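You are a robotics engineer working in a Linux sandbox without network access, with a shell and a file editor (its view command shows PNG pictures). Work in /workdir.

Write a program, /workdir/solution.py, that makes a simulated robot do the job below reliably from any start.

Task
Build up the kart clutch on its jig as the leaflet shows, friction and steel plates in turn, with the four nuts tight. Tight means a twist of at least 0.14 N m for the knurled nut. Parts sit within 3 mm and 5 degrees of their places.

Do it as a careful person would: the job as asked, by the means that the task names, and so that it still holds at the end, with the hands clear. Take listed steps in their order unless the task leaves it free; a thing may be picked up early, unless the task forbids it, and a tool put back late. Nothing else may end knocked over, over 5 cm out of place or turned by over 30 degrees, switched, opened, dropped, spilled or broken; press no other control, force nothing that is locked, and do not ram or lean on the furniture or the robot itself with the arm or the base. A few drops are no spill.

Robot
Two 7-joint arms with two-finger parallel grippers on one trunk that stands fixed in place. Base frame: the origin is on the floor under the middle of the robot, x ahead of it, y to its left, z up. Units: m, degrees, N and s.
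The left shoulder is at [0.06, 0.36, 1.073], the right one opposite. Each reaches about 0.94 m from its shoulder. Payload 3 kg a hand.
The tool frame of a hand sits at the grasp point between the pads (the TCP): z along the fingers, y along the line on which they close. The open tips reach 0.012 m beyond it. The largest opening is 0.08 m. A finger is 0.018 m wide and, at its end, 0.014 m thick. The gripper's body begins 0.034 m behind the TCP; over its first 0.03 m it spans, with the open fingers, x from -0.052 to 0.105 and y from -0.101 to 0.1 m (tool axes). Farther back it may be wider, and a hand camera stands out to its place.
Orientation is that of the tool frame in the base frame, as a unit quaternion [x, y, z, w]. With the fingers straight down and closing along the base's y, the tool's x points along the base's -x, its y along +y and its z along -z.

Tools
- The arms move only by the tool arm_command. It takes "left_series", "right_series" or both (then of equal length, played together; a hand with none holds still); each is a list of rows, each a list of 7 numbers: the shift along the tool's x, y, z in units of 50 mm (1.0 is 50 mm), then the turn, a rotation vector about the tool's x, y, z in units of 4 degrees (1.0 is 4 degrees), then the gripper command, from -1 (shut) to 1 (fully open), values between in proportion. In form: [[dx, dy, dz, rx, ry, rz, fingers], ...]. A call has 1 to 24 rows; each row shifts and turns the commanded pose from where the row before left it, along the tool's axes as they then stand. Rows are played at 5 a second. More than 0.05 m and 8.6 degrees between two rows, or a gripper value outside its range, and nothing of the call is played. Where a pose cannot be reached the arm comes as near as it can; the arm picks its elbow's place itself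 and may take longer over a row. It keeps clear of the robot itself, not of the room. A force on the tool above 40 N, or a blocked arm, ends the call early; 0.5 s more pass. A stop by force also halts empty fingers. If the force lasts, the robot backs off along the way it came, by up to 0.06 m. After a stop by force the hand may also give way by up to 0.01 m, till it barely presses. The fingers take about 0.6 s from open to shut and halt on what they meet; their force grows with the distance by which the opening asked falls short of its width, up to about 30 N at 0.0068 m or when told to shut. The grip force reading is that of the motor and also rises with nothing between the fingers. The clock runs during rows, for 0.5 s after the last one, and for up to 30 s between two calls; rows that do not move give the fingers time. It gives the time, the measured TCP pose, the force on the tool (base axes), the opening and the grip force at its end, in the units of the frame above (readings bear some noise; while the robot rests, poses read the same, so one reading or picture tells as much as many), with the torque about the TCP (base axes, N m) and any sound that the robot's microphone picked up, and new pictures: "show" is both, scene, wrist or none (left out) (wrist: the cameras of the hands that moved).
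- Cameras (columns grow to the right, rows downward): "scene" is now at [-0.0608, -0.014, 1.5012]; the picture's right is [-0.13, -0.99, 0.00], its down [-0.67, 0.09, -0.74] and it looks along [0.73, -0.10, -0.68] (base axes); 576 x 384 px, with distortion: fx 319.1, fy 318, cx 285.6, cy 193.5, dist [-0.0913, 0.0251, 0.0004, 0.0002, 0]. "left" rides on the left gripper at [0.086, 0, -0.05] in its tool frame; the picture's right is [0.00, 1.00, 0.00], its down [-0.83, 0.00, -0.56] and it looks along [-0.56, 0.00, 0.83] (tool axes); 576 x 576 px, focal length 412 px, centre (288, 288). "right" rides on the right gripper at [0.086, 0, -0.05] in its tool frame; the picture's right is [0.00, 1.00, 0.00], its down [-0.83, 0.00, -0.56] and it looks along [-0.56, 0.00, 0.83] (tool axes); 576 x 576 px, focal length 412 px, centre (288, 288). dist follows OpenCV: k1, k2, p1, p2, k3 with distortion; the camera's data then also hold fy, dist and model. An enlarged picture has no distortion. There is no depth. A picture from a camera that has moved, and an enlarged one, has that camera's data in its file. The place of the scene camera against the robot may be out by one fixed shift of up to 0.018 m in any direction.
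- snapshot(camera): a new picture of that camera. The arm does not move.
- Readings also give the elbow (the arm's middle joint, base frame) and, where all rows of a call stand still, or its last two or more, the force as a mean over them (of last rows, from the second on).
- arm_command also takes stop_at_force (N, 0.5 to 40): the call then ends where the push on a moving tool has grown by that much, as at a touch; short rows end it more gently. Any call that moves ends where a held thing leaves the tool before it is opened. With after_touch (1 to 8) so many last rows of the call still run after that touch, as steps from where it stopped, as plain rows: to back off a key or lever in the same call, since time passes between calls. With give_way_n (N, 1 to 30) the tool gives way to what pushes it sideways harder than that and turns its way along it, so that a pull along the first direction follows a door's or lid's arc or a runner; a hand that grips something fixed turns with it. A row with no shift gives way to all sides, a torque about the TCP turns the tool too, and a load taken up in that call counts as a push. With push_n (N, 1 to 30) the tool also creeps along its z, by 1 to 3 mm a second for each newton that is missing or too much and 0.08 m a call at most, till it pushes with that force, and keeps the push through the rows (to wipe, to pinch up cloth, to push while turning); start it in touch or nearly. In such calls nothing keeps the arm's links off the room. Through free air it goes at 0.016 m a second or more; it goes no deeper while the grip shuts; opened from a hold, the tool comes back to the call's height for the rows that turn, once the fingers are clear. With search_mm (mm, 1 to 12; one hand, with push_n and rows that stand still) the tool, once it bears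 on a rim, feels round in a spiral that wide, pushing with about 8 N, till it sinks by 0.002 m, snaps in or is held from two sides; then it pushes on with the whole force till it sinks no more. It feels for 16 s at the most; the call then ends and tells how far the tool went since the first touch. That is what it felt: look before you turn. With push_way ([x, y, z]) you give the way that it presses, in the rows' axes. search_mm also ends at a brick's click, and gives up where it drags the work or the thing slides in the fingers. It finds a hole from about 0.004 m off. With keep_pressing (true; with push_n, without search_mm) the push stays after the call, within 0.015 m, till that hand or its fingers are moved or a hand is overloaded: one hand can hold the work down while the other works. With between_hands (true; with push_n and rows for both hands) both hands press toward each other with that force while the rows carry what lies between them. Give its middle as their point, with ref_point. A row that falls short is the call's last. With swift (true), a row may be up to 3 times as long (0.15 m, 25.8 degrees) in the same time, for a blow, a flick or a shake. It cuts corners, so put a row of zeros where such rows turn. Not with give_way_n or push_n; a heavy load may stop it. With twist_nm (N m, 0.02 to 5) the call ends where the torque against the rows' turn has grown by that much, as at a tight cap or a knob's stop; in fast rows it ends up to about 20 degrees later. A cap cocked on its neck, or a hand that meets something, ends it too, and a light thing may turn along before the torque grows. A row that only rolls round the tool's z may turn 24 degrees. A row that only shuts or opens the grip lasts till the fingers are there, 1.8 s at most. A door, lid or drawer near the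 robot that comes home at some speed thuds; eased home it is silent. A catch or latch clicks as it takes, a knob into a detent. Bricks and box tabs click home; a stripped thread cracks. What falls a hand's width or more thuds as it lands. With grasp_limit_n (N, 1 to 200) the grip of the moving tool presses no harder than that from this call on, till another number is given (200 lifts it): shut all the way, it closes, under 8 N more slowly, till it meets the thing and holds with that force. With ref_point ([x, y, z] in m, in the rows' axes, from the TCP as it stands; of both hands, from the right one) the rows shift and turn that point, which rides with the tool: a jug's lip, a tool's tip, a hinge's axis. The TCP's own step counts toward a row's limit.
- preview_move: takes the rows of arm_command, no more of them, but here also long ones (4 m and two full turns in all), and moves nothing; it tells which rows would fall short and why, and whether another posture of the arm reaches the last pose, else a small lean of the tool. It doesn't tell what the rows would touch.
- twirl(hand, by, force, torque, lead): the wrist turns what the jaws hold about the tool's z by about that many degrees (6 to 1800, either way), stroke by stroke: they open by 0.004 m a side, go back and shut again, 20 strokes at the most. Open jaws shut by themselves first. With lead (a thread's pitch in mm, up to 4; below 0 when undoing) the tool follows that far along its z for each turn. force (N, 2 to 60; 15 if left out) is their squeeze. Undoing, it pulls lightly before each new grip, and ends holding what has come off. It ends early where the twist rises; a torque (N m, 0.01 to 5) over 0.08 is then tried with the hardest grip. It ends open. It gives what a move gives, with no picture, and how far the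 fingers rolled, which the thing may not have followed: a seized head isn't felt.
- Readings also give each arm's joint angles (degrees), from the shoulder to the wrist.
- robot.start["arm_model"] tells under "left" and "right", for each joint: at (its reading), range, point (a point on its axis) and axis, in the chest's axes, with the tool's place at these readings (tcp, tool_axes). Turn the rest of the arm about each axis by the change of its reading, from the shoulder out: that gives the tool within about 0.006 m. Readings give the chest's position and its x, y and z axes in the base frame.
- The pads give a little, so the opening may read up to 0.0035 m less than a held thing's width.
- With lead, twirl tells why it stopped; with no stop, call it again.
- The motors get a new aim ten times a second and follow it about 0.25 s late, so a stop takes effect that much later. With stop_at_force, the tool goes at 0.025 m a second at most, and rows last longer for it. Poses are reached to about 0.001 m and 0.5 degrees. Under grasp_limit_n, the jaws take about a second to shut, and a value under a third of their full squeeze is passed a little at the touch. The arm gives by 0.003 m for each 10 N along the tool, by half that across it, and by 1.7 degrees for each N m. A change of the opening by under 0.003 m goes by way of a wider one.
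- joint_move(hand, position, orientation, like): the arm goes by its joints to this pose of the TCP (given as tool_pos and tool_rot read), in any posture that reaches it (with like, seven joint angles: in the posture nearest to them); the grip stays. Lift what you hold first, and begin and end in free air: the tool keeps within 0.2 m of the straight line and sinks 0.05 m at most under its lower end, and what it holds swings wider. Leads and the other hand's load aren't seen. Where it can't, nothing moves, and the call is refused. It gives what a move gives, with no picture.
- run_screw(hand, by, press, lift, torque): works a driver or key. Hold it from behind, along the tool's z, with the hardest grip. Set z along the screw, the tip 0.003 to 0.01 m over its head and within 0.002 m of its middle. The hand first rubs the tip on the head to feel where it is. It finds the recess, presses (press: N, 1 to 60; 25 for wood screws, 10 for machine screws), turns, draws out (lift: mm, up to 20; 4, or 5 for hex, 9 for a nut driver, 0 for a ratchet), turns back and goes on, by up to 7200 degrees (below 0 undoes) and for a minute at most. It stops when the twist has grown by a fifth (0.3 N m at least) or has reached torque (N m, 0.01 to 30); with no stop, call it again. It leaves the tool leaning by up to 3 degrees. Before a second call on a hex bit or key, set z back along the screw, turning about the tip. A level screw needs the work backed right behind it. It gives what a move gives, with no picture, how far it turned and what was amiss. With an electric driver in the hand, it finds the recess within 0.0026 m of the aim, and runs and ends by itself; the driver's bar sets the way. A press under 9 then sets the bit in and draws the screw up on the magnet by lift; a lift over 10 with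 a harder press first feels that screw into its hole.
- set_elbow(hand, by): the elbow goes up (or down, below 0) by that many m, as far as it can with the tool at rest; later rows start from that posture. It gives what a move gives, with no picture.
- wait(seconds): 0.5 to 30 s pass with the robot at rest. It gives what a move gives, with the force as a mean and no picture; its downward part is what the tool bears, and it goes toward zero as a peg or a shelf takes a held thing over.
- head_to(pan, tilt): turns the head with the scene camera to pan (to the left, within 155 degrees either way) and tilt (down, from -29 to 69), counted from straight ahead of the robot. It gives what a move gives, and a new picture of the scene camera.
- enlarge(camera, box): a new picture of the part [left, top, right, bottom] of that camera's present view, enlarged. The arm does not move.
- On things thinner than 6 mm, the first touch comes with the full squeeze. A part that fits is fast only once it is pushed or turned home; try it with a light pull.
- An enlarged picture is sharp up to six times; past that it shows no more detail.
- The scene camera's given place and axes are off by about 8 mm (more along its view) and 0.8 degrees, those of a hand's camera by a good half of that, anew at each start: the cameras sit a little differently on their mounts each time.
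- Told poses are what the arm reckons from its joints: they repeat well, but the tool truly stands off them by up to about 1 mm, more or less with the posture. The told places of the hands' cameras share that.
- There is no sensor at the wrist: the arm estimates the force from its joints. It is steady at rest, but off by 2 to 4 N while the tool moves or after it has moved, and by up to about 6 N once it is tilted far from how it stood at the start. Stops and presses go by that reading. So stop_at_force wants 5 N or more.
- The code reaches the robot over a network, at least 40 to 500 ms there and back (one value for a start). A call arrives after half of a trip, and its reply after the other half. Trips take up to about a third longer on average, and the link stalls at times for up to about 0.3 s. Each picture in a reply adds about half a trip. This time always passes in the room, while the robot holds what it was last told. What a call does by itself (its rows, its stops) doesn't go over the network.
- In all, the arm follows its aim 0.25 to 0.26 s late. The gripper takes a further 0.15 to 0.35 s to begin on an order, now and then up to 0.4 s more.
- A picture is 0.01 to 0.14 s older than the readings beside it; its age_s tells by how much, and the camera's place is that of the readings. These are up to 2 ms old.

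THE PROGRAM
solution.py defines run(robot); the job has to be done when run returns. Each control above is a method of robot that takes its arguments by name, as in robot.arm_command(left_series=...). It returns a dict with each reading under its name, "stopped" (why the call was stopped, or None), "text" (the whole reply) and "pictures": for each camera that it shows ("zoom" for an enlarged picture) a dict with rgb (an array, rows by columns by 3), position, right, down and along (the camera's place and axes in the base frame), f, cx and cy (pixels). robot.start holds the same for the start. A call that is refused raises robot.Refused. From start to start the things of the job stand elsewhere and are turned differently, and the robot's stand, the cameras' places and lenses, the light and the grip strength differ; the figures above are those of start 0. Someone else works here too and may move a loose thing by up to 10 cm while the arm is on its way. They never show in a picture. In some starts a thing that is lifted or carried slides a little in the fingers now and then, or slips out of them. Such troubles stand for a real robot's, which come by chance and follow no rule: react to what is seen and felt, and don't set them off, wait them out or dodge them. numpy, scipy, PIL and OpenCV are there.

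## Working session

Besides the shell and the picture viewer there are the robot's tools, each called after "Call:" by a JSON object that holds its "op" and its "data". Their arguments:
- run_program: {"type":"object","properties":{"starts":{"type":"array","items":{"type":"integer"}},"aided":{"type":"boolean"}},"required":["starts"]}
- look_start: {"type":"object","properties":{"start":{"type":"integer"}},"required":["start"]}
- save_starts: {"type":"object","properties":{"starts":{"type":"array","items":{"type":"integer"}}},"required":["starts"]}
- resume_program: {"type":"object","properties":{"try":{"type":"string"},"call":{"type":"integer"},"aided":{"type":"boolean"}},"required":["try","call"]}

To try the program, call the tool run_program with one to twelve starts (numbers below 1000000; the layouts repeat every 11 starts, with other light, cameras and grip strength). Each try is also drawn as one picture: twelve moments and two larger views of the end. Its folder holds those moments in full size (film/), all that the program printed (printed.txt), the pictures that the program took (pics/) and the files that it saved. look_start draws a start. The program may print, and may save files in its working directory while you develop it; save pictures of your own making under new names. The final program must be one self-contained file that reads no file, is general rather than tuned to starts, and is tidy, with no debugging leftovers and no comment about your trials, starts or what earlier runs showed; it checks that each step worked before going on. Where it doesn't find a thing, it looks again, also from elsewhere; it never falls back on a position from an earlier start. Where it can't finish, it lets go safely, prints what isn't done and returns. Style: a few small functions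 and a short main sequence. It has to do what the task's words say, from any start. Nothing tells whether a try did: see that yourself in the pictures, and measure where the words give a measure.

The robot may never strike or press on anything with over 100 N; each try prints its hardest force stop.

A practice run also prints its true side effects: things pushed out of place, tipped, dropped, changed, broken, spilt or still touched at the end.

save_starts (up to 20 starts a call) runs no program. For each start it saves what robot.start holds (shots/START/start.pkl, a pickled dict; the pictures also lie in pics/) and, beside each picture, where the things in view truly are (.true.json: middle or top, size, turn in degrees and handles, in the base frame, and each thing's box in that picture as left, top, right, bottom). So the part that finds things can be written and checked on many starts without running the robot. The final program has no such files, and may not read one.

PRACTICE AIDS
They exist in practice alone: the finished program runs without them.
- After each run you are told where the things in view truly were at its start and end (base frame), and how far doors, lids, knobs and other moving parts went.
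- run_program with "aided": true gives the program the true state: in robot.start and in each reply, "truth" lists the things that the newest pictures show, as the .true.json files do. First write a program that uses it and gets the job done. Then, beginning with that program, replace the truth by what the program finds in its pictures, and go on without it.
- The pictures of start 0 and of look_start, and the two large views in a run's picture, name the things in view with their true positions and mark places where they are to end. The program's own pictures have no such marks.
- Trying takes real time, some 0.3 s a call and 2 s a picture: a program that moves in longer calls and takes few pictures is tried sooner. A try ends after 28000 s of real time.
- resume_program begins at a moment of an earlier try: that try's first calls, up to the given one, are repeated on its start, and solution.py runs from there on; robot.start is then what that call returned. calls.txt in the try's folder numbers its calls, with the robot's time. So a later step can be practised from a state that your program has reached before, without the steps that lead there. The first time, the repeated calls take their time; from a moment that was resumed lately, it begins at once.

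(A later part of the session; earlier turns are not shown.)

```bash
cd /workdir; cat src/f_handling.py
```

```text
# ---------------------------------------------------------------- taking and placing

@dataclass
class Grip:
    """How a kind of part is held. Heights count from its underside."""
    width: float         # the opening of the fingers on it
    tip: float           # the height of the fingertips
    middle: float        # the height of the middle of the contact
    yaw: float = 0.0     # the tool's yaw against the part's
    at: tuple = (0, 0)   # where on the part, seen from above
    room: float = 12.0   # how much wider the fingers stand before they grip; below 0 for a grip from inside
    doubt: float = 2.5   # how far the opening may differ from the width
    depth: float = 0.0   # how far the fingertips reach past the middle, if that is given in place of their height

    def tool(self, lean):
        """The tool's pose in the part's frame."""
        cos, sin, _ = heading(lean)
        depth = self.depth or (self.middle - self.tip - 9 * abs(sin)) / cos
        return tool_pose((*self.at, self.middle), self.yaw, lean) @ pose((0, 0, depth - TIP))


GRIPS = {SLEEVE: Grip(24.2, 5, 12), BASKET: Grip(5.8, 27, 37, yaw=22.5, at=58.8 * heading(-67.5)[:2], room=15),
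         WASHER: Grip(34.5, -1, 1.5), HUB: Grip(64.5, 25, 34, yaw=45), FRICTION: Grip(53, -2, 1.5, room=-11, doubt=5),
         STEEL: Grip(52, -2, 1, room=-13, doubt=5), PUSHER: Grip(8.5, 13, 17, doubt=1.3), BEARING: Grip(24.8, 1.5, 5),
         PRESSURE: Grip(33.4, 6.5, 12), SPRING: Grip(16, 14, 21, room=10), NUT: Grip(20.5, 2, 7, room=10)}
FAR_GRIPS = {SLEEVE: [GRIPS[SLEEVE], Grip(24.2, 11.5, 15, room=10)],
             HUB: [Grip(9.5, 25, 35, yaw=yaw, at=POSTS[0], room=10) for yaw in (15, 45, 75)],
             FRICTION: [GRIPS[FRICTION], Grip(15, -3, 1.5, yaw=22.5, at=47.1 * heading(-67.5)[:2], room=10)],
             STEEL: [GRIPS[STEEL], Grip(18, -3, 1, yaw=22.5, at=44.5 * heading(-67.5)[:2], room=10)],
             PRESSURE: [Grip(33.4, 6.5, 12, yaw=yaw) for yaw in range(0, 90, 15)]}
LEANS, FAR_LEANS = (0, 4, 7, 10, 14, 18), (0, 7, 14, 21, 28, 35, -14, -21, -28, -35, -42)
OFFSETS = [(0, 0), (0, 0), (-0.7, 0), (0.7, 0), (0, 0.7), (0, -0.7), (-1.4, 0), (1.4, 0)]  # ahead and aside, for each try


@dataclass
class Plan:
    """How a part is to be moved: with what grip, from which pose and to which."""
    arm: Arm
    thing: Thing
    grip: Grip
    lean: float
    start: np.ndarray
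    end: np.ndarray
    merit: float
    rough: bool = False  # whether the part may sit in the fingers in any way


def merit_of(bench, arm, thing, where, grip, lean, future=()):
    """How well the hand gets at a part in this pose; None if it does not."""
    tool, hand = where @ grip.tool(lean), hand_points(grip.width + max(grip.room, 0))
    points = carry(raised(tool, 2), hand)
    lowest, body = points[:, 2].min() - 2 - bench.z, points[hand[:, 2] < -25, 2].min() - bench.z
    if not arm.reaches(tool) or lowest < -4 or body < (16 if tilt_of(where) < 3 else 6):
        return None
    room = clearance(points, [other for other in (*bench.loose, *bench.built, bench.jig, *future) if other is not thing])
    soft = clearance(points, [stand for stand in bench.stands if stand.shape is RAILS or apart(stand.pose, where) > 12])
    comfort = min(arm.slack(tool), 20) / 6 - abs(arm.wrist_turn(tool) - 47 * arm.sign) / 120 - abs(tool[2, 1]) * 10
    failures = sum(apart(tool, other) < 12 and abs(tool[:3, 1] @ other[:3, 1]) > 0.85 for other in bench.failed_grips)
    return min(room, 6) + min(soft, 3) + 2 * min(lowest, 0) + comfort - 8 * failures if room > 0 else None


def best_of(poses, *grasp):
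    """The pose that is best gripped, with its merit; None if there is none."""
    bench, arm, thing, *rest = grasp
    options = [(merit_of(bench, arm, thing, where, *rest), where) for where in poses]
    return max((option for option in options if option[0] is not None), key=lambda option: option[0], default=None)


def alike(shape, where):
    """The poses at which a part looks the same."""
    start = where if shape.period or tilt_of(where) < 1 else spun(where, bearing_of(-where[2, :2]))
    return [spun(start, angle) for angle in np.arange(0, 360, shape.period or 15)]


def make_plan(bench, arms, things, end, grips, leans, start=None):
    """The best way of taking one of the parts to the end pose, from where it lies or from `start`; or None."""
    plans = []
    for arm, thing, grip, lean in itertools.product(arms, things, grips, leans):
        take = best_of(alike(thing.shape, thing.pose if start is None else start), bench, arm, thing, grip, lean)
        put = take and best_of(alike(thing.shape, end), bench, arm, thing, grip, lean)
        if put:
            merit = take[0] + put[0] - abs(lean) / (5 if grip.room > 0 and grip.tip > -1 else 1.5) - 20 * any(grip.at)
            plans.append(Plan(arm, thing, grip, lean, take[1], put[1], merit))
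    return max(plans, key=lambda plan: plan.merit, default=None)


def holds(arm):
    """Whether something keeps the fingers from going all the way."""
    return 2.5 < arm.gap < 76 and abs(arm.gap - arm.asked_gap) > 2.5


def hover(bench, plan):
    """Goes over the part and corrects the plan's start by a last look at it."""
    arm, thing, shape = plan.arm, plan.thing, plan.thing.shape
    tool = plan.start @ plan.grip.tool(plan.lean)
    arm.asked_gap = min(2 * shape.radius + 25, 80)
    height = max(max(other.top for other in bench.loose) + 8, thing.top + 30) + hand_depth(tool)
    bench.travel(arm, raised(tool, height - tool[2, 3]), settle=2)
    view = arm.close_up(thing, 16).behind(bench.built)
    found = locate(view, shape, thing.pose, 6)
    keep(view, [found]); note("hover", desc(found), found.pose[:3, 3] - thing.pose[:3, 3], truth(arm, shape))
    if found.score < (0.42 if tilt_of(thing.pose) < 5 else 0.7 * thing.score):
        raise Setback(f"the {shape.name} is not where it was")
    turn = yaw_of(inverse(found.pose) @ thing.pose)
    plan.start = spun(found.pose, turn - (wrap(turn, shape.period) if shape.period else 0)) @ inverse(thing.pose) @ plan.start


def pick(bench, plan):
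    """Grips the part. Returns its pose in the tool frame."""
    arm, shape, grip = plan.arm, plan.thing.shape, plan.grip
    note("PICK", shape.name, arm.side, "lean", plan.lean, "merit", plan.merit, "yaws", *[round(yaw_of(w @ grip.tool(plan.lean) @ DOWN)) for w in (plan.start, plan.end)], "tilt", tilt_of(plan.thing.pose), "rough" * plan.rough, grip.width)
    try:
        hover(bench, plan)
    finally:
        bench.loose.remove(plan.thing)
    tool = plan.start @ grip.tool(plan.lean)
    up = (0, 0, 1) - tool[2, 1] * tool[:3, 1]
    arm.asked_gap = grip.width + grip.room
    arm.line_up(shifted(tool, up * (plan.thing.top + 4 + TIP - tool[2, 3])))
    arm.feel(tool)
    bench.failed_grips.append(tool)
    if arm.pose[2, 3] > tool[2, 3] + 3.5:
        raise Setback(f"the fingers met something beside the {shape.name}")
    arm.set_gap(0 if grip.room > 0 else 80)
    note("shut", arm.gap, arm.reading("gripper_force"), arm.pose[:3, 3] - tool[:3, 3], arm.force)
    if not holds(arm) or abs(arm.gap - grip.width) > grip.doubt:
        arm.set_gap(grip.width + grip.room)
        raise Setback(f"the fingers missed the {shape.name}")
    bench.failed_grips.pop()
    held = inverse(arm.pose) @ plan.start
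    held[1, 3] = inverse(grip.tool(plan.lean))[1, 3]
    return held


def look_in_hand(plan, held):
    """A picture of the part in the fingers, where it may have slid or tipped, and the part as it shows there."""
    arm, shape, guess = plan.arm, plan.thing.shape, plan.arm.pose @ held
    if not holds(arm):
        raise Setback(f"the {shape.name} slipped out of the fingers")
    view, fits = arm.close_up(Thing(shape, guess), 22), []
    for tip in (0, -4, 4, -9, 9, -15, 15):
        prior = nudged(guess, np.r_[0, 0, 0, tip * arm.pose[:3, 1]])
        found = search([view], shape, [prior], lattice((0.6, 0.6, 8), 0.3), 0.3).pose
        fits.append(refine([view], shape, found, (0.9, 0.9, 2.5, 2, 2, 2 * bool(shape.period)), prior, 0.6))
        if fits[0].score > 0.52:
            break
    seen = max(fits, key=lambda fit: fit.score + 0.04 * (fit is fits[0]))
    keep(view, [seen]); note("in hand", desc(seen), seen.pose[:3, 3] - guess[:3, 3], turn_of(seen.pose @ inverse(guess)), truth(arm, shape))
    if seen.score < 0.33:
        raise Setback(f"the {shape.name} sits badly in the fingers")
    return view, seen


def aim(bench, view, end, guide):
    """The end pose, set right by where the shaft or stud under it shows in the picture."""
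    guess = level((*end[:2, 3], bench.z), yaw_of(bench.jig.pose))
    found = search([view], guide, [guess], lattice((2.2, 2.2, 0), 0.25), 0.25).pose
    found = refine([view], guide, found, (0.8, 0.8, 0.35, 0, 0, 0), guess, 0.5)
    note("aim", guide.name, found.score, found.pose[:3, 3] - guess[:3, 3])
    return shifted(end, (found.pose[:3, 3] - guess[:3, 3]) * (found.score > 0.4))


def bring_over(bench, plan, held, where):
    tool = where @ inverse(held)
    bench.travel(plan.arm, raised(tool, bench.safe_height() - where[2, 3]), tool[2, 3] - where[2, 3], settle=2)


def lower(bench, plan, held, entry, slack, guide):
    """Carries the part over and lowers it to within `slack` of the end pose. `entry` is where it must be in line."""
    arm = plan.arm
    for ahead, aside in OFFSETS:
        bring_over(bench, plan, held, plan.end)
        view, seen = look_in_hand(plan, held)
        held = inverse(arm.pose) @ seen.pose
        offset = carry(level((0, 0, 0), yaw_of(arm.pose @ DOWN)), (ahead, aside, 0))
        tool = shifted(aim(bench, view.behind([seen]), plan.end, guide) if guide else plan.end, offset) @ inverse(held)
        arm.line_up(raised(tool, entry + 2))
        arm.feel(raised(tool, -0.5))
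        note("lowered", arm.pose[:3, 3] - tool[:3, 3], arm.force)
        if arm.pose[2, 3] < tool[2, 3] + slack and holds(arm):
            return held
    raise Setback(f"the {plan.thing.shape.name} did not go into its place")


def let_go(plan, gap=None):
    plan.arm.set_gap(gap or plan.grip.width + plan.grip.room)
    plan.arm.move(raised(plan.arm.pose, 45), 120)
    plan.arm.set_gap(80)


def back_off(arm):
    """Frees the fingers from whatever they are still on, and rises."""
    if holds(arm):
        arm.set_gap(arm.gap + (5 if arm.asked_gap < arm.gap else -11))
    arm.asked_gap = arm.gap
    arm.move(raised(arm.pose, 30), 100)


def set_down(bench, plan, held, where):
    bring_over(bench, plan, held, where)
    plan.arm.feel(raised(where @ inverse(held), -2))


def transfer(bench, plan, entry, slack, guide=None):
    """Takes the part and lowers it to the plan's end, still held. If that fails, it is put back where it lay."""
    held = pick(bench, plan)
    try:
        return set_down(bench, plan, held, plan.end) if plan.rough else lower(bench, plan, held, entry, slack, guide)
    except Setback:
        if holds(plan.arm):
            set_down(bench, plan, held, plan.start)
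            let_go(plan)
        raise


def relay_plan(bench, thing, end, leans):
    """The best way, with either hand, to a place from where the right hand can build the part in; or None."""
    grip, arms = GRIPS[thing.shape], [bench.left, bench.right]
    for places in bench.free_places(thing):
        useful = (place for place in places if make_plan(bench, [bench.right], [thing], end, [grip], leans, place))
        plans = (make_plan(bench, arms, [thing], place, FAR_GRIPS.get(thing.shape, [grip]), FAR_LEANS) for place in useful)
        plans = list(itertools.islice(filter(None, plans), 3))
        if plans:
            return max(plans, key=lambda plan: plan.merit - apart(plan.start, plan.end) / 150)
    return None


def righting_plan(bench, thing):
    """A way to take a fallen part by its sides and to set it down so steeply that it falls on its foot; or None."""
    shape, places = thing.shape, bench.free_places(thing)[1][:12]
    tilt, axis = tilt_of(thing.pose), bearing_of(thing.pose[:2, 2])
    lies = [(axis, tilt)] + [(axis + 180, 180 - tilt)] * (shape.steepest == 90)
    steep = 0.85 * bearing_of((shape.height / 2 - shape.waist, shape.radius)) - 3
    ends = [shape.resting(place[:3, 3], yaw, steep) for place in places for yaw in (-60, 0, 60, 120)]
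    for arm, slant, (yaw, tilt) in itertools.product((bench.right, bench.left), (45, 40, 30, 15), lies):
        start = tipped(level(thing.middle - (0, 0, shape.height / 2), yaw), (0, tilt, 0), shape.height / 2)
        cos, sin, _ = heading(slant)
        depth = np.clip((shape.radius - 2 - 9 * sin) / cos, 2.5, 7)
        grip = Grip(2 * shape.radius - 1, 0, shape.height / 2, room=10, depth=depth)
        take = best_of([start], bench, arm, thing, grip, tilt - slant)
        put = take and best_of(ends, bench, arm, thing, grip, tilt - slant)
        if put:
            return Plan(arm, thing, grip, tilt - slant, start, put[1], take[0] + put[0], rough=shape is PUSHER)
    return None


def pinches(thing):
    """Yields the grips from above that would hold a small part just as it lies: how firm, the frame and the grip."""
    shape = thing.shape
    body = lattice((shape.radius, shape.radius, shape.height / 2), 0.7) + (0, 0, shape.height / 2)
    body = carry(thing.pose, body[shape.distance(body) < 0.3])
    for yaw in range(0, 360, 10):
        frame = level((*thing.middle[:2], body[:, 2].min()), yaw)
        local = carry(inverse(frame), body)
        for aside, tip in grid(span(12, 3), np.arange(1, local[:, 2].max() - 3, 1.5)):
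            between = local[(abs(local[:, 0] - aside) < 9) & (local[:, 2] > tip)]
            if len(between) < 100:
                continue
            low, high = between[:, 1].min(), between[:, 1].max()
            pads = between[between[:, 1] < low + 0.5], between[between[:, 1] > high - 0.5]
            skew = np.linalg.norm((pads[0].mean(0) - pads[1].mean(0))[::2]) / (high - low)
            bite = min(min(pad[:, 2].max() - tip, 9 - abs(pad[:, 0].mean() - aside)) for pad in pads)
            if skew < 0.25 and bite > 2.5:
                grip = Grip(high - low, tip, tip + bite / 2, at=(aside, (low + high) / 2), room=6, doubt=5)
                yield min(bite, 6) - 15 * skew, frame, grip


def rough_plan(bench, thing):
    """A way to take a small part just as it lies to a free place, with its top turned toward the robot; or None."""
    arm, plans = bench.right, []
    for (firmness, start, grip), lean in itertools.product(pinches(thing), (0, 10)):
        merit = merit_of(bench, arm, thing, start, grip, lean)
        if merit is not None:
            plans.append(Plan(arm, thing, grip, lean, start, start, merit + 2 * firmness, rough=True))
    places = bench.free_places(thing)[1][:12]
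    for turn, plan in itertools.product((180, 135, 225, 0), sorted(plans, key=lambda plan: -plan.merit)[:4]):
        yaw = yaw_of(plan.start) + turn - bearing_of(thing.pose[:2, 2])
        put = best_of([level(place[:3, 3], yaw) for place in places], bench, arm, thing, plan.grip, plan.lean)
        if put:
            return replace(plan, end=put[1])
    return None


def rearrange(bench, thing, end, leans):
    """Stands up or brings nearer a part that the right hand cannot build in from how it lies."""
    fallen = tilt_of(thing.pose) > 65
    plan = righting_plan(bench, thing) if fallen else relay_plan(bench, thing, end, leans)
    plan = plan or (not thing.shape.large and rough_plan(bench, thing))
    if not plan:
        raise Setback(f"the {thing.shape.name} is out of reach")
    if plan.arm is bench.left:
        bench.park(bench.right)
    try:
        transfer(bench, plan, 3, 3)
        let_go(plan)
    finally:
        if plan.arm is bench.left:
            bench.park(bench.left)
    moved = Thing(thing.shape, plan.end)
    bench.loose += filter(None, [bench.examine(moved.shape, moved.middle, 25) if fallen or plan.rough else moved])
```

```bash
cd /workdir; cat src/g_nuts.py src/h_main.py
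```

```text
# ---------------------------------------------------------------- the nuts

PITCH = 1.0           # of the studs' thread
THREAD = 6.0          # how far a nut runs down it
NUT_GAP = 25.5        # an opening that frees a nut and still passes its neighbours
TIGHT = 0.14          # N m
OVERTURN = 170.0      # how far the hand turns on once the nut resists that much


def stroke_range(arm, axis, lean):
    """The yaws between which the hand can turn a nut without leaving its reach; None if there are none."""
    def reaches(yaw):
        return arm.reaches(level(axis, yaw) @ GRIPS[NUT].tool(lean))

    ahead = arm.azimuth(axis)
    ends = [list(itertools.takewhile(reaches, ahead + np.arange(0, limit, 2 * np.sign(limit)))) for limit in (-98, 194)]
    return (ends[0][-1], ends[1][-1]) if ends[0] else None


def nut_lean(arm, axis):
    """The least lean that gives the hand a good stroke on this stud."""
    for lean in (0, 10, 12, 15, 18):
        stroke = stroke_range(arm, axis, lean)
        if stroke and stroke[1] - stroke[0] > 105:
            return lean
    raise Missing("a stud is out of reach")


def screw_down(plan, axis, seat):
    """Turns a nut that sits on its stud at `axis`, stroke by stroke, until it resists and the pads slide round it."""
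    arm = plan.arm
    low, high = stroke_range(arm, np.r_[axis[:2], seat], plan.lean)
    per_row, turned, resisted = (18 if plan.lean else 24), 0.0, 0.0

    def tool(yaw, turned):
        return level((*axis[:2], max(axis[2] - turned / 360 * PITCH, seat)), yaw) @ plan.grip.tool(plan.lean)

    def yaw_now():
        return arm.wrist_turn(arm.pose) + arm.azimuth(axis) - 47 * arm.sign

    def arc(start, end, step):
        """Poses round the stud; going forward, they follow the nut down."""
        yaws = np.linspace(start, end, int(np.ceil(abs(end - start) / step)) + 1)
        return [tool(yaw, turned + max(start - yaw, 0)) for yaw in yaws]

    def resists():
        arm.set_gap(0)
        if abs(arm.gap - plan.grip.width) > 2.5:
            raise Setback("a nut has left its stud")
        stops = [arm.play(arc(yaw_now(), yaw_now() - 15, 5), twist_nm=TIGHT) for _ in range(3)]
        note("test", round(turned), stops, arm.gap)
        return sum(stops) >= 2

    while resisted < OVERTURN:
        if turned > 360 * (THREAD / PITCH + 5):
            raise Setback("a nut does not get tight")
        tight = turned > 360 * THREAD / PITCH + 90 and (resisted or resists())
        start = yaw_now()
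        poses = arc(start, min(low, start - 5), per_row)
        arm.play([poses[0], *poses, poses[-1]], [0] * len(poses) + [NUT_GAP], swift=True)
        turned += start - yaw_now()
        resisted += (start - yaw_now()) * bool(tight)
        note("stroke", round(turned), arm.pose[:3, 3] - tool(yaw_now(), turned)[:3, 3], arm.force, arm.gap)
        if resisted < OVERTURN:
            arm.play([arm.pose] + arc(yaw_now(), high, 22)[1:], swift=True)

# ---------------------------------------------------------------- the job

ATTEMPTS = 8


@dataclass
class Step:
    """A part and its place on the jig. Heights are those of its underside over the bench."""
    shape: Shape
    seat: float
    entry: float           # where it has to be in line
    release: float = 0.0   # where the hand stops lowering it, if that is not its seat
    slack: float = 4.5     # from how much higher it still finds its way by itself
    guide: Shape = None    # what it goes over, if that shows beside the held part
    at: tuple = (0, 0)


STEPS = [Step(SLEEVE, 22, 54, slack=20, guide=SHAFT), Step(BASKET, 22, 54), Step(WASHER, 40, 54, slack=12, guide=SHAFT),
         Step(HUB, 43, 54),
         *(Step(shape, seat, 69, 63.5) for shape, seat in zip([FRICTION, STEEL] * 3, (46.9, 50.2, 52.5, 55.7, 58.1))),
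         Step(PUSHER, 52.8, 61), Step(BEARING, 65, 73), Step(PRESSURE, 61.4, 88),
         *(Step(SPRING, 66.4, 88, guide=STUD, at=POSTS[k]) for k in (0, 3, 1, 2)),
         *(Step(NUT, 93.8, 103, 93.8 + THREAD, 1.3, STUD, POSTS[k]) for k in (0, 2, 3, 1))]


def seat_of(bench, step):
    """Where the part belongs: friction plates go by the basket, all that comes after the hub by the hub."""
    guide = BASKET if step.shape is FRICTION else HUB
    base = next((thing.pose for thing in bench.built if thing.shape is guide), bench.jig.pose)
    yaw = yaw_of(bench.jig.pose) + wrap(yaw_of(base) - yaw_of(bench.jig.pose), guide.period)
    return level((*base[:2, 3], bench.z), yaw) @ level((*step.at, step.seat))


def goal_of(bench, step):
    """The pose at which the part is let go, and the leans that the hand may have there."""
    end = raised(seat_of(bench, step), step.release and step.release - step.seat)
    if step.shape is NUT:
        return end, [nut_lean(bench.right, end[:3, 3])]
    return end, LEANS[1:4] if step.shape in (FRICTION, STEEL) else LEANS


def crowded(bench, thing):
    """Whether the hand could not get at a small part well once the clutch stands beside it."""
    if thing.shape is SLEEVE or thing.shape.radius > 20 or apart(thing.pose, bench.jig.pose) > 130:
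        return False
    clutch = [Thing(step.shape, seat_of(bench, step)) for step in STEPS if step.shape in (BASKET, HUB)]
    takes = [best_of(alike(thing.shape, thing.pose), bench, bench.right, thing, GRIPS[thing.shape], lean, clutch)
             for lean in LEANS[:4]]
    return not any(take and take[0] > 8 for take in takes)


def stand_back(bench, trouble):
    print(f"Looking again, as {trouble}.")
    note("SETBACK", trouble)
    back_off(bench.right)
    bench.park(bench.right)


def clear_jig(bench):
    """Moves away the parts that stand too close to the jig."""
    for _ in range(ATTEMPTS):
        thing = next((thing for thing in bench.loose if crowded(bench, thing)), None)
        if thing is None:
            return
        try:
            rearrange(bench, thing, *goal_of(bench, next(step for step in STEPS if step.shape is thing.shape)))
        except Setback as trouble:
            stand_back(bench, trouble)
            bench.survey(thing.shape)


def find_on_clutch(bench, step):
    """The part of this step if it shows at or over its seat, else None. Follows up how basket and hub have turned."""
    shape, seat = step.shape, seat_of(bench, step)
    whole = bench.right.look(carry(bench.jig.pose, (0, 0, max(step.seat, 45))), 140)
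    view = whole.behind([bench.jig, *bench.built])
    turned = [spun(raised(seat, 18), angle) for angle in ((0, -4, 4) if shape.period else (0,))]
    starts = seat, search([view], shape, turned, lattice((0.8, 0.8, 20), 0.4), 0.4).pose
    fits = [refine([view], shape, start, (0.5, 0.5, 2, 1.5, 1.5, 3 * bool(shape.period)), raised(seat, start[2, 3] - seat[2, 3]))
            for start in starts]
    found = max(fits, key=lambda fit: fit.score + 0.08 * (fit is fits[0]))
    note("seat", desc(found), found.pose[:3, 3] - seat[:3, 3], [round(float(t.score), 2) for t in fits], shows_colour(view, found), truth(bench.right, shape))
    keep(view, [found])
    if found.score < 0.42 or not shows_colour(view, found):
        return None
    for thing in bench.built:
        if thing.shape in (BASKET, HUB):
            view = whole.behind(other for other in bench.built + [found] if other is not thing)
            again = refine([view], thing.shape, thing.pose, (0.4, 0.4, 0.05, 0.1, 0.1, 2), start=1.5)
            note("  again", desc(again), again.pose[:3, 3] - thing.pose[:3, 3])
            thing.pose = again.pose if again.score > 0.3 else thing.pose
    return found


def is_seated(bench, step, found):
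    return found is not None and abs(found.pose[2, 3] - bench.z - step.seat) < 2.2 and tilt_of(found.pose) < 3


def look_again(bench, step):
    """Looks for the part of this step on the clutch, from two sides."""
    for yaw in (0, 45):
        bench.right.asked_gap = 80
        bench.travel(bench.right, tool_pose(carry(bench.jig.pose, (-15, 0, max(step.seat, 60) + 60)), yaw), settle=2)
        found = find_on_clutch(bench, step)
        if found:
            return found
    return None


def choose_plan(bench, step):
    """A plan for a part of this step, which is first stood up or brought nearer if need be."""
    end, leans = goal_of(bench, step)
    for _ in range(6):
        things = bench.find(step.shape)
        upright = [thing for thing in things if tilt_of(thing.pose) <= 65]
        plan = make_plan(bench, [bench.right], upright, end, [GRIPS[step.shape]], leans)
        if plan:
            return plan
        rearrange(bench, things[0], end, leans)
    raise Setback(f"the {step.shape.name} is out of reach")


def fit(bench, step):
    """Fetches one part and builds it in."""
    plan, is_nut = choose_plan(bench, step), step.shape is NUT
    if is_nut and apart(plan.start, plan.end) < 2 and plan.start[2, 3] < plan.end[2, 3] + step.slack:
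        held = pick(bench, plan)
    else:
        held = transfer(bench, plan, bench.z + step.entry - plan.end[2, 3], step.slack, step.guide)
    if is_nut:
        screw_down(plan, (plan.arm.pose @ held)[:3, 3], bench.z + step.seat)
    let_go(plan, NUT_GAP if is_nut else None)


def build_in(bench, step):
    """Fits a part and checks it. After a setback it looks where the part has got to and goes on from there."""
    for _ in range(ATTEMPTS):
        finished = step.shape is not NUT
        try:
            fit(bench, step)
            finished, found = True, find_on_clutch(bench, step)
            if not is_seated(bench, step, found):
                raise Setback(f"the {step.shape.name} does not show in its seat")
        except Setback as trouble:
            stand_back(bench, trouble)
            found = look_again(bench, step)
        if finished and is_seated(bench, step, found):
            return bench.built.append(found)
        bench.survey(step.shape, strays=[found] if found else [])
    raise Setback(f"the {step.shape.name} could not be built in")


def run(robot):
    robot = Counted(robot)
    bench = Bench(robot)
    try:
        bench.park(bench.left)
        bench.measure_jig()
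        bench.calibrate_left()
        bench.take_stock()
        clear_jig(bench)
        checkpoint(bench, "0")
        for step in STEPS:
            build_in(bench, step)
            checkpoint(bench, str(len(bench.built)))
        print("The clutch is built up and its four nuts are tight.")
    except (Setback, Missing, robot.Refused) as trouble:
        print(f"Stopped, as {trouble}. Not done:", ", ".join(step.shape.name for step in STEPS[len(bench.built):]))
    bench.park(bench.right)
```

```bash
cd /workdir; cat dev/lib.py; cat dev/t_drop2.py; cat dev/brief.py; cat dev/mk2.py; cat dev/t_steps.py; ls tmp/stray*; ls runs/031_start38 | grep ck_; ls runs/030_start16 | grep ck_;  ls runs/028_start13 | grep ck_; df -h . | tail -1
```

```text
import glob, json, pickle, os, sys, time
sys.path.insert(0,'/workdir/dev')
from show import sheet
exec(''.join(open(f).read() for f in sorted(glob.glob('/workdir/src/*.py'))+['/workdir/dev/head.py']))
def load(run,n):
    f=[x for x in glob.glob(f'/workdir/runs/{run}*/pics/{n:03d}_*.png')][0]
    p={k:(np.array(v) if isinstance(v,list) else v) for k,v in json.load(open(f[:-4]+'.json')).items()}
    p['rgb']=cv2.imread(f)[...,::-1].copy(); return p
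def kept(f):
    d=pickle.load(open(f,'rb')); v=review(d)
    side=0 if (inverse(d['tool'])@d['told'])[0,3]>0 and d.get('side')=='left' else 1
    v.blind=[Thing(Shape('fingers',0,0,[],[block(*b) for b in hand_boxes(d['gap'][side])[4:]]),d['tool'])]+[unpack(p) for p in d['blind']]
    return v,[unpack(p) for p in d['things']]
def draw(view,things,gain=1.3,k=1):
    im=np.clip(view.rgb*gain,0,255).astype(np.uint8)
    if k!=1: im=cv2.resize(im,None,fx=k,fy=k,interpolation=cv2.INTER_CUBIC)
    for t in things:
        e=edges_in_view(view,t.shape,t.pose)
        for u in view.project(carry(t.pose,e[:,:3])):
            if np.abs(u).max()<2000: cv2.circle(im,tuple(int(round(x)) for x in ((u+.5)*k-.5)*16),12,(255,0,255),-1,cv2.LINE_AA,4)
    return im

DROPS={}
_lower=lower
def lower(bench, plan, held, entry, slack, guide):
    key=len(bench.built)
    if key in DROPS and plan.thing.shape is STEPS[key].shape:
        u=DROPS.pop(key); arm=plan.arm
        tool=plan.end@inverse(held); here=arm.pose
        up=bench.safe_height()-plan.start[2,3]; top=raised(tool,bench.safe_height()-plan.end[2,3])
        if u<0.3: arm.move(raised(here,up*u/0.3+3),150)
        elif u<0.8:
            arm.move(raised(here,up),150); p=arm.path(top,230); n=max(2,int(len(p)*(u-0.3)/0.5))
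            arm.play(p[:n])
        else:
            bring_over(bench,plan,held,plan.end); arm.move(raised(top,-(u-0.8)/0.2*max(top[2,3]-tool[2,3]-entry-3,0)),100)
        note('DROP',plan.thing.shape.name,u,(arm.pose@held)[:3,3])
        arm.set_gap(plan.grip.width+plan.grip.room); arm.move(arm.pose,settle=3)
        raise Setback('it was dropped for a test')
    return _lower(bench, plan, held, entry, slack, guide)
def screw_down(plan, axis, seat): pass
for s in STEPS:
    if s.shape is NUT: s.seat=s.release; s.release=0.0
ATTEMPTS=4
_run=run
def run(robot):
    rng=np.random.default_rng(int(robot.start['pictures']['scene']['rgb'].sum())+SEED)
    for k in range(20):
        if rng.random()<(0.25 if STEPS[k].shape.large else 0.55 if k<12 else 0.4): DROPS[k]=rng.random()
    note('drops',{k:round(v,2) for k,v in DROPS.items()})
    _run(robot)
SEED=2
import sys,re,glob
for f in sorted(glob.glob(f'/workdir/runs/{sys.argv[1]}*/log.txt')):
    full=len(sys.argv)>2
    print('==',f.split('/')[-2]); out=[]; odd=False
    def flush():
        if out and (full or odd): print(' '.join(out))
    for l in open(f):
        m=re.match(r'\[(\d+) (\d+)s w\d+\] (.*)',l); t=m.group(3) if m else l.strip()
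        v=re.findall(r'\[([^\]]*)\]',t); q=re.search(r' q (\S+)',t); tl=re.search(r'tilt (\S+)',t)
        if t.startswith('PICK'):
            flush(); odd=False; out=[m.group(1),re.sub(r'knurled |clutch | merit.*|ight|eft| lean','',t[5:])]
        elif t.startswith('hover'):
            d=[float(x) for x in v[1].split()]; out.append('h'+q.group(1)); 
            if float(q.group(1))<0.5 or max(map(abs,d))>3: odd=True; out.append(str(d))
        elif t.startswith('shut'): out.append('gap'+t.split()[1])
        elif t.startswith('in hand'):
            out.append('i'+q.group(1)+' dz'+v[1].split()[2]+' t'+tl.group(1)); odd|=float(q.group(1))<0.45 or abs(float(v[1].split()[2]))>1.8 or float(tl.group(1))>2.5
        elif t.startswith('lowered') or t.startswith('searched'):
            out.append(t[:3].upper()+'('+','.join(v[0].split())+') F'+v[1].split()[2]); odd|=float(v[0].split()[2])>1.9
        elif t.startswith('seat'):
            out.append('s'+q.group(1)+' dz'+v[1].split()[2]+' t'+tl.group(1)); odd|=float(q.group(1))<0.48 or abs(float(v[1].split()[2]))>1.4 or float(tl.group(1))>2 or 'False' in t
        elif t.startswith('aim'): out.append('A'+t.split()[2]+'('+','.join(v[0].split())+')'); odd|=float(t.split()[2])<0.4
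        elif t.startswith('examined'): out.append('\n    X '+re.sub(r' +',' ',t[9:])); odd=True
        elif t.startswith('SETBACK'): out.append('<<'+t[8:70]+'>>'); odd=True
        elif t.startswith('line'): out.append('lu')
        elif t.startswith('test'): out.append('{'+t.split()[1]+''.join(x.strip()[0] for x in v[0].split(','))+'}'); odd|=v[0].count('True')<2
        elif t.startswith(('stroke','CK','  again','calib','jig')): pass
        elif t.startswith('survey'):
            out.append('S'+t.split()[1]); odd|=t.split()[1]!='20'
        elif t.startswith('TEXT'): out.append('TEXT:'+t[-45:]); odd=True
        elif t.startswith('The clutch is'): flush(); out=[]; print('DONE')
        else: out.append('<<'+t[:110]+'>>'); odd=True
    flush()
    print('  ',open(f[:-7]+'printed.txt').read().strip().split('\n')[-1][:160] if glob.glob(f[:-7]+'printed.txt') else '')
# usage: mk2.py tail.py run:ck[:call[:param]] ...   builds solution.py with several checkpoints, chosen by the clock
import sys,glob,base64,pickle,py_compile,os
src=''.join(open(f).read() for f in sorted(glob.glob('/workdir/src/*.py'))+['/workdir/dev/head.py',sys.argv[1]])
states=[]
for a in sys.argv[2:]:
    run,ck,*rest=a.split(':'); raw=open(f'/workdir/runs/{run}/ck_{ck}.pkl','rb').read()
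    call=int(rest[0]) if rest and rest[0] else pickle.loads(raw)['calls']
    clock=[float(l.split()[1]) for l in open(f'/workdir/runs/{run}/calls.txt') if l.split()[0]==str(call)][0]
    states.append((clock,call,rest[1] if len(rest)>1 else '',base64.b64encode(raw).decode())); print(run,'call',call,'clock',clock)
src+=f'\nSTATES={states!r}\n'+'''
def resume(robot):
    global STATE
    clock,call,param,STATE=min(STATES,key=lambda s:abs(s[0]-robot.start['clock']))
    robot=Counted(robot); b,_=restore(robot,Bench); CALLS[0]=call; TRUTH[0]=robot.start.get('truth')
    return b,param
'''
open('/workdir/solution.py','w').write(src); py_compile.compile('/workdir/solution.py',doraise=True)

def run(robot):
    bench,param=resume(robot)
    try:
        for step in STEPS[len(bench.built):int(param)]:
            build_in(bench, step)
            checkpoint(bench, str(len(bench.built)))
        print('steps done')
    except (Setback, Missing) as trouble:
        print('Stopped',trouble)
tmp/stray12.pkl
tmp/stray13.pkl
tmp/stray14.pkl
tmp/stray16.pkl
tmp/stray17.pkl
tmp/stray19.pkl
tmp/stray_028_start13.pkl
tmp/stray_029_start19.pkl
tmp/stray_030_start16.pkl
tmp/stray_031_start38.pkl
tmp/stray_031_start40.pkl
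tmp/stray_031_start41.pkl
tmp/stray_031_start42.pkl
tmp/stray_031_start43.pkl
tmp/stray_031_start44.pkl
ck_0.pkl
ck_1.pkl
ck_2.pkl
ck_10.pkl
ck_3.pkl
/dev/vda        252G  9.0G   73G  11% /
```

```bash
cd /workdir; for s in 38 40 41 42 43 44; do echo $s $(ls runs/031_start$s | grep ck_ | tr '\n' ' '); done; cat dev/hunt4.py
```

```text
38 ck_0.pkl ck_1.pkl ck_2.pkl
40 ck_0.pkl ck_1.pkl ck_2.pkl ck_3.pkl ck_4.pkl ck_5.pkl ck_6.pkl ck_7.pkl ck_8.pkl ck_9.pkl
41 ck_0.pkl ck_1.pkl ck_2.pkl ck_3.pkl ck_4.pkl ck_5.pkl ck_6.pkl ck_7.pkl ck_8.pkl ck_9.pkl
42 ck_0.pkl ck_1.pkl ck_2.pkl ck_3.pkl ck_4.pkl ck_5.pkl ck_6.pkl ck_7.pkl ck_8.pkl ck_9.pkl
43 ck_0.pkl ck_1.pkl ck_2.pkl ck_3.pkl ck_4.pkl ck_5.pkl
44 ck_0.pkl ck_1.pkl ck_2.pkl ck_3.pkl ck_4.pkl ck_5.pkl ck_6.pkl ck_7.pkl ck_8.pkl ck_9.pkl
exec(open('/workdir/dev/lib.py').read())
import re
cases=[('031_start40',441,(752,-120,752),16),('031_start41',295,(813,-171,797),8),('031_start42',362,(812,-171,797),8),('031_start44',321,(838,-192,797),8),('030_start16',348,(731,-119,766),8)]
ims=[]
for run,c,at,reach in cases:
    fs=sorted(glob.glob(f'/workdir/runs/{run}/k{c:04d}_*.pkl')); d=pickle.load(open(fs[0],'rb'))
    views=[kept(f)[0] for f in fs]; shape=PUSHER; known=[unpack(p) for p in d['known']]
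    t0=time.time()
    fits=ranked(pin_down(views,shape,np.array(at),reach,shape.steepest,known))
    print(run,c,round(time.time()-t0),'s'); [print('    ',desc(f),f.middle) for f in fits[:4]]; sys.stdout.flush()
    pickle.dump(pack(fits[0]),open(f'/workdir/tmp/stray_{run}.pkl','wb'))
    for v in views:
        u=v.project(fits[0].middle); h=int(20*v.scale(fits[0].middle)); k=384/(2*h)
        im=draw(v.behind(known),fits[:1],2.2,k); x,y=((u+.5)*k).astype(int); im=np.pad(im,((192,192),(192,192),(0,0)))
        ims.append(im[y:y+384,x:x+384])
sheet(ims[0::2]+ims[1::2],'/workdir/tmp/a.png',5,384)
```

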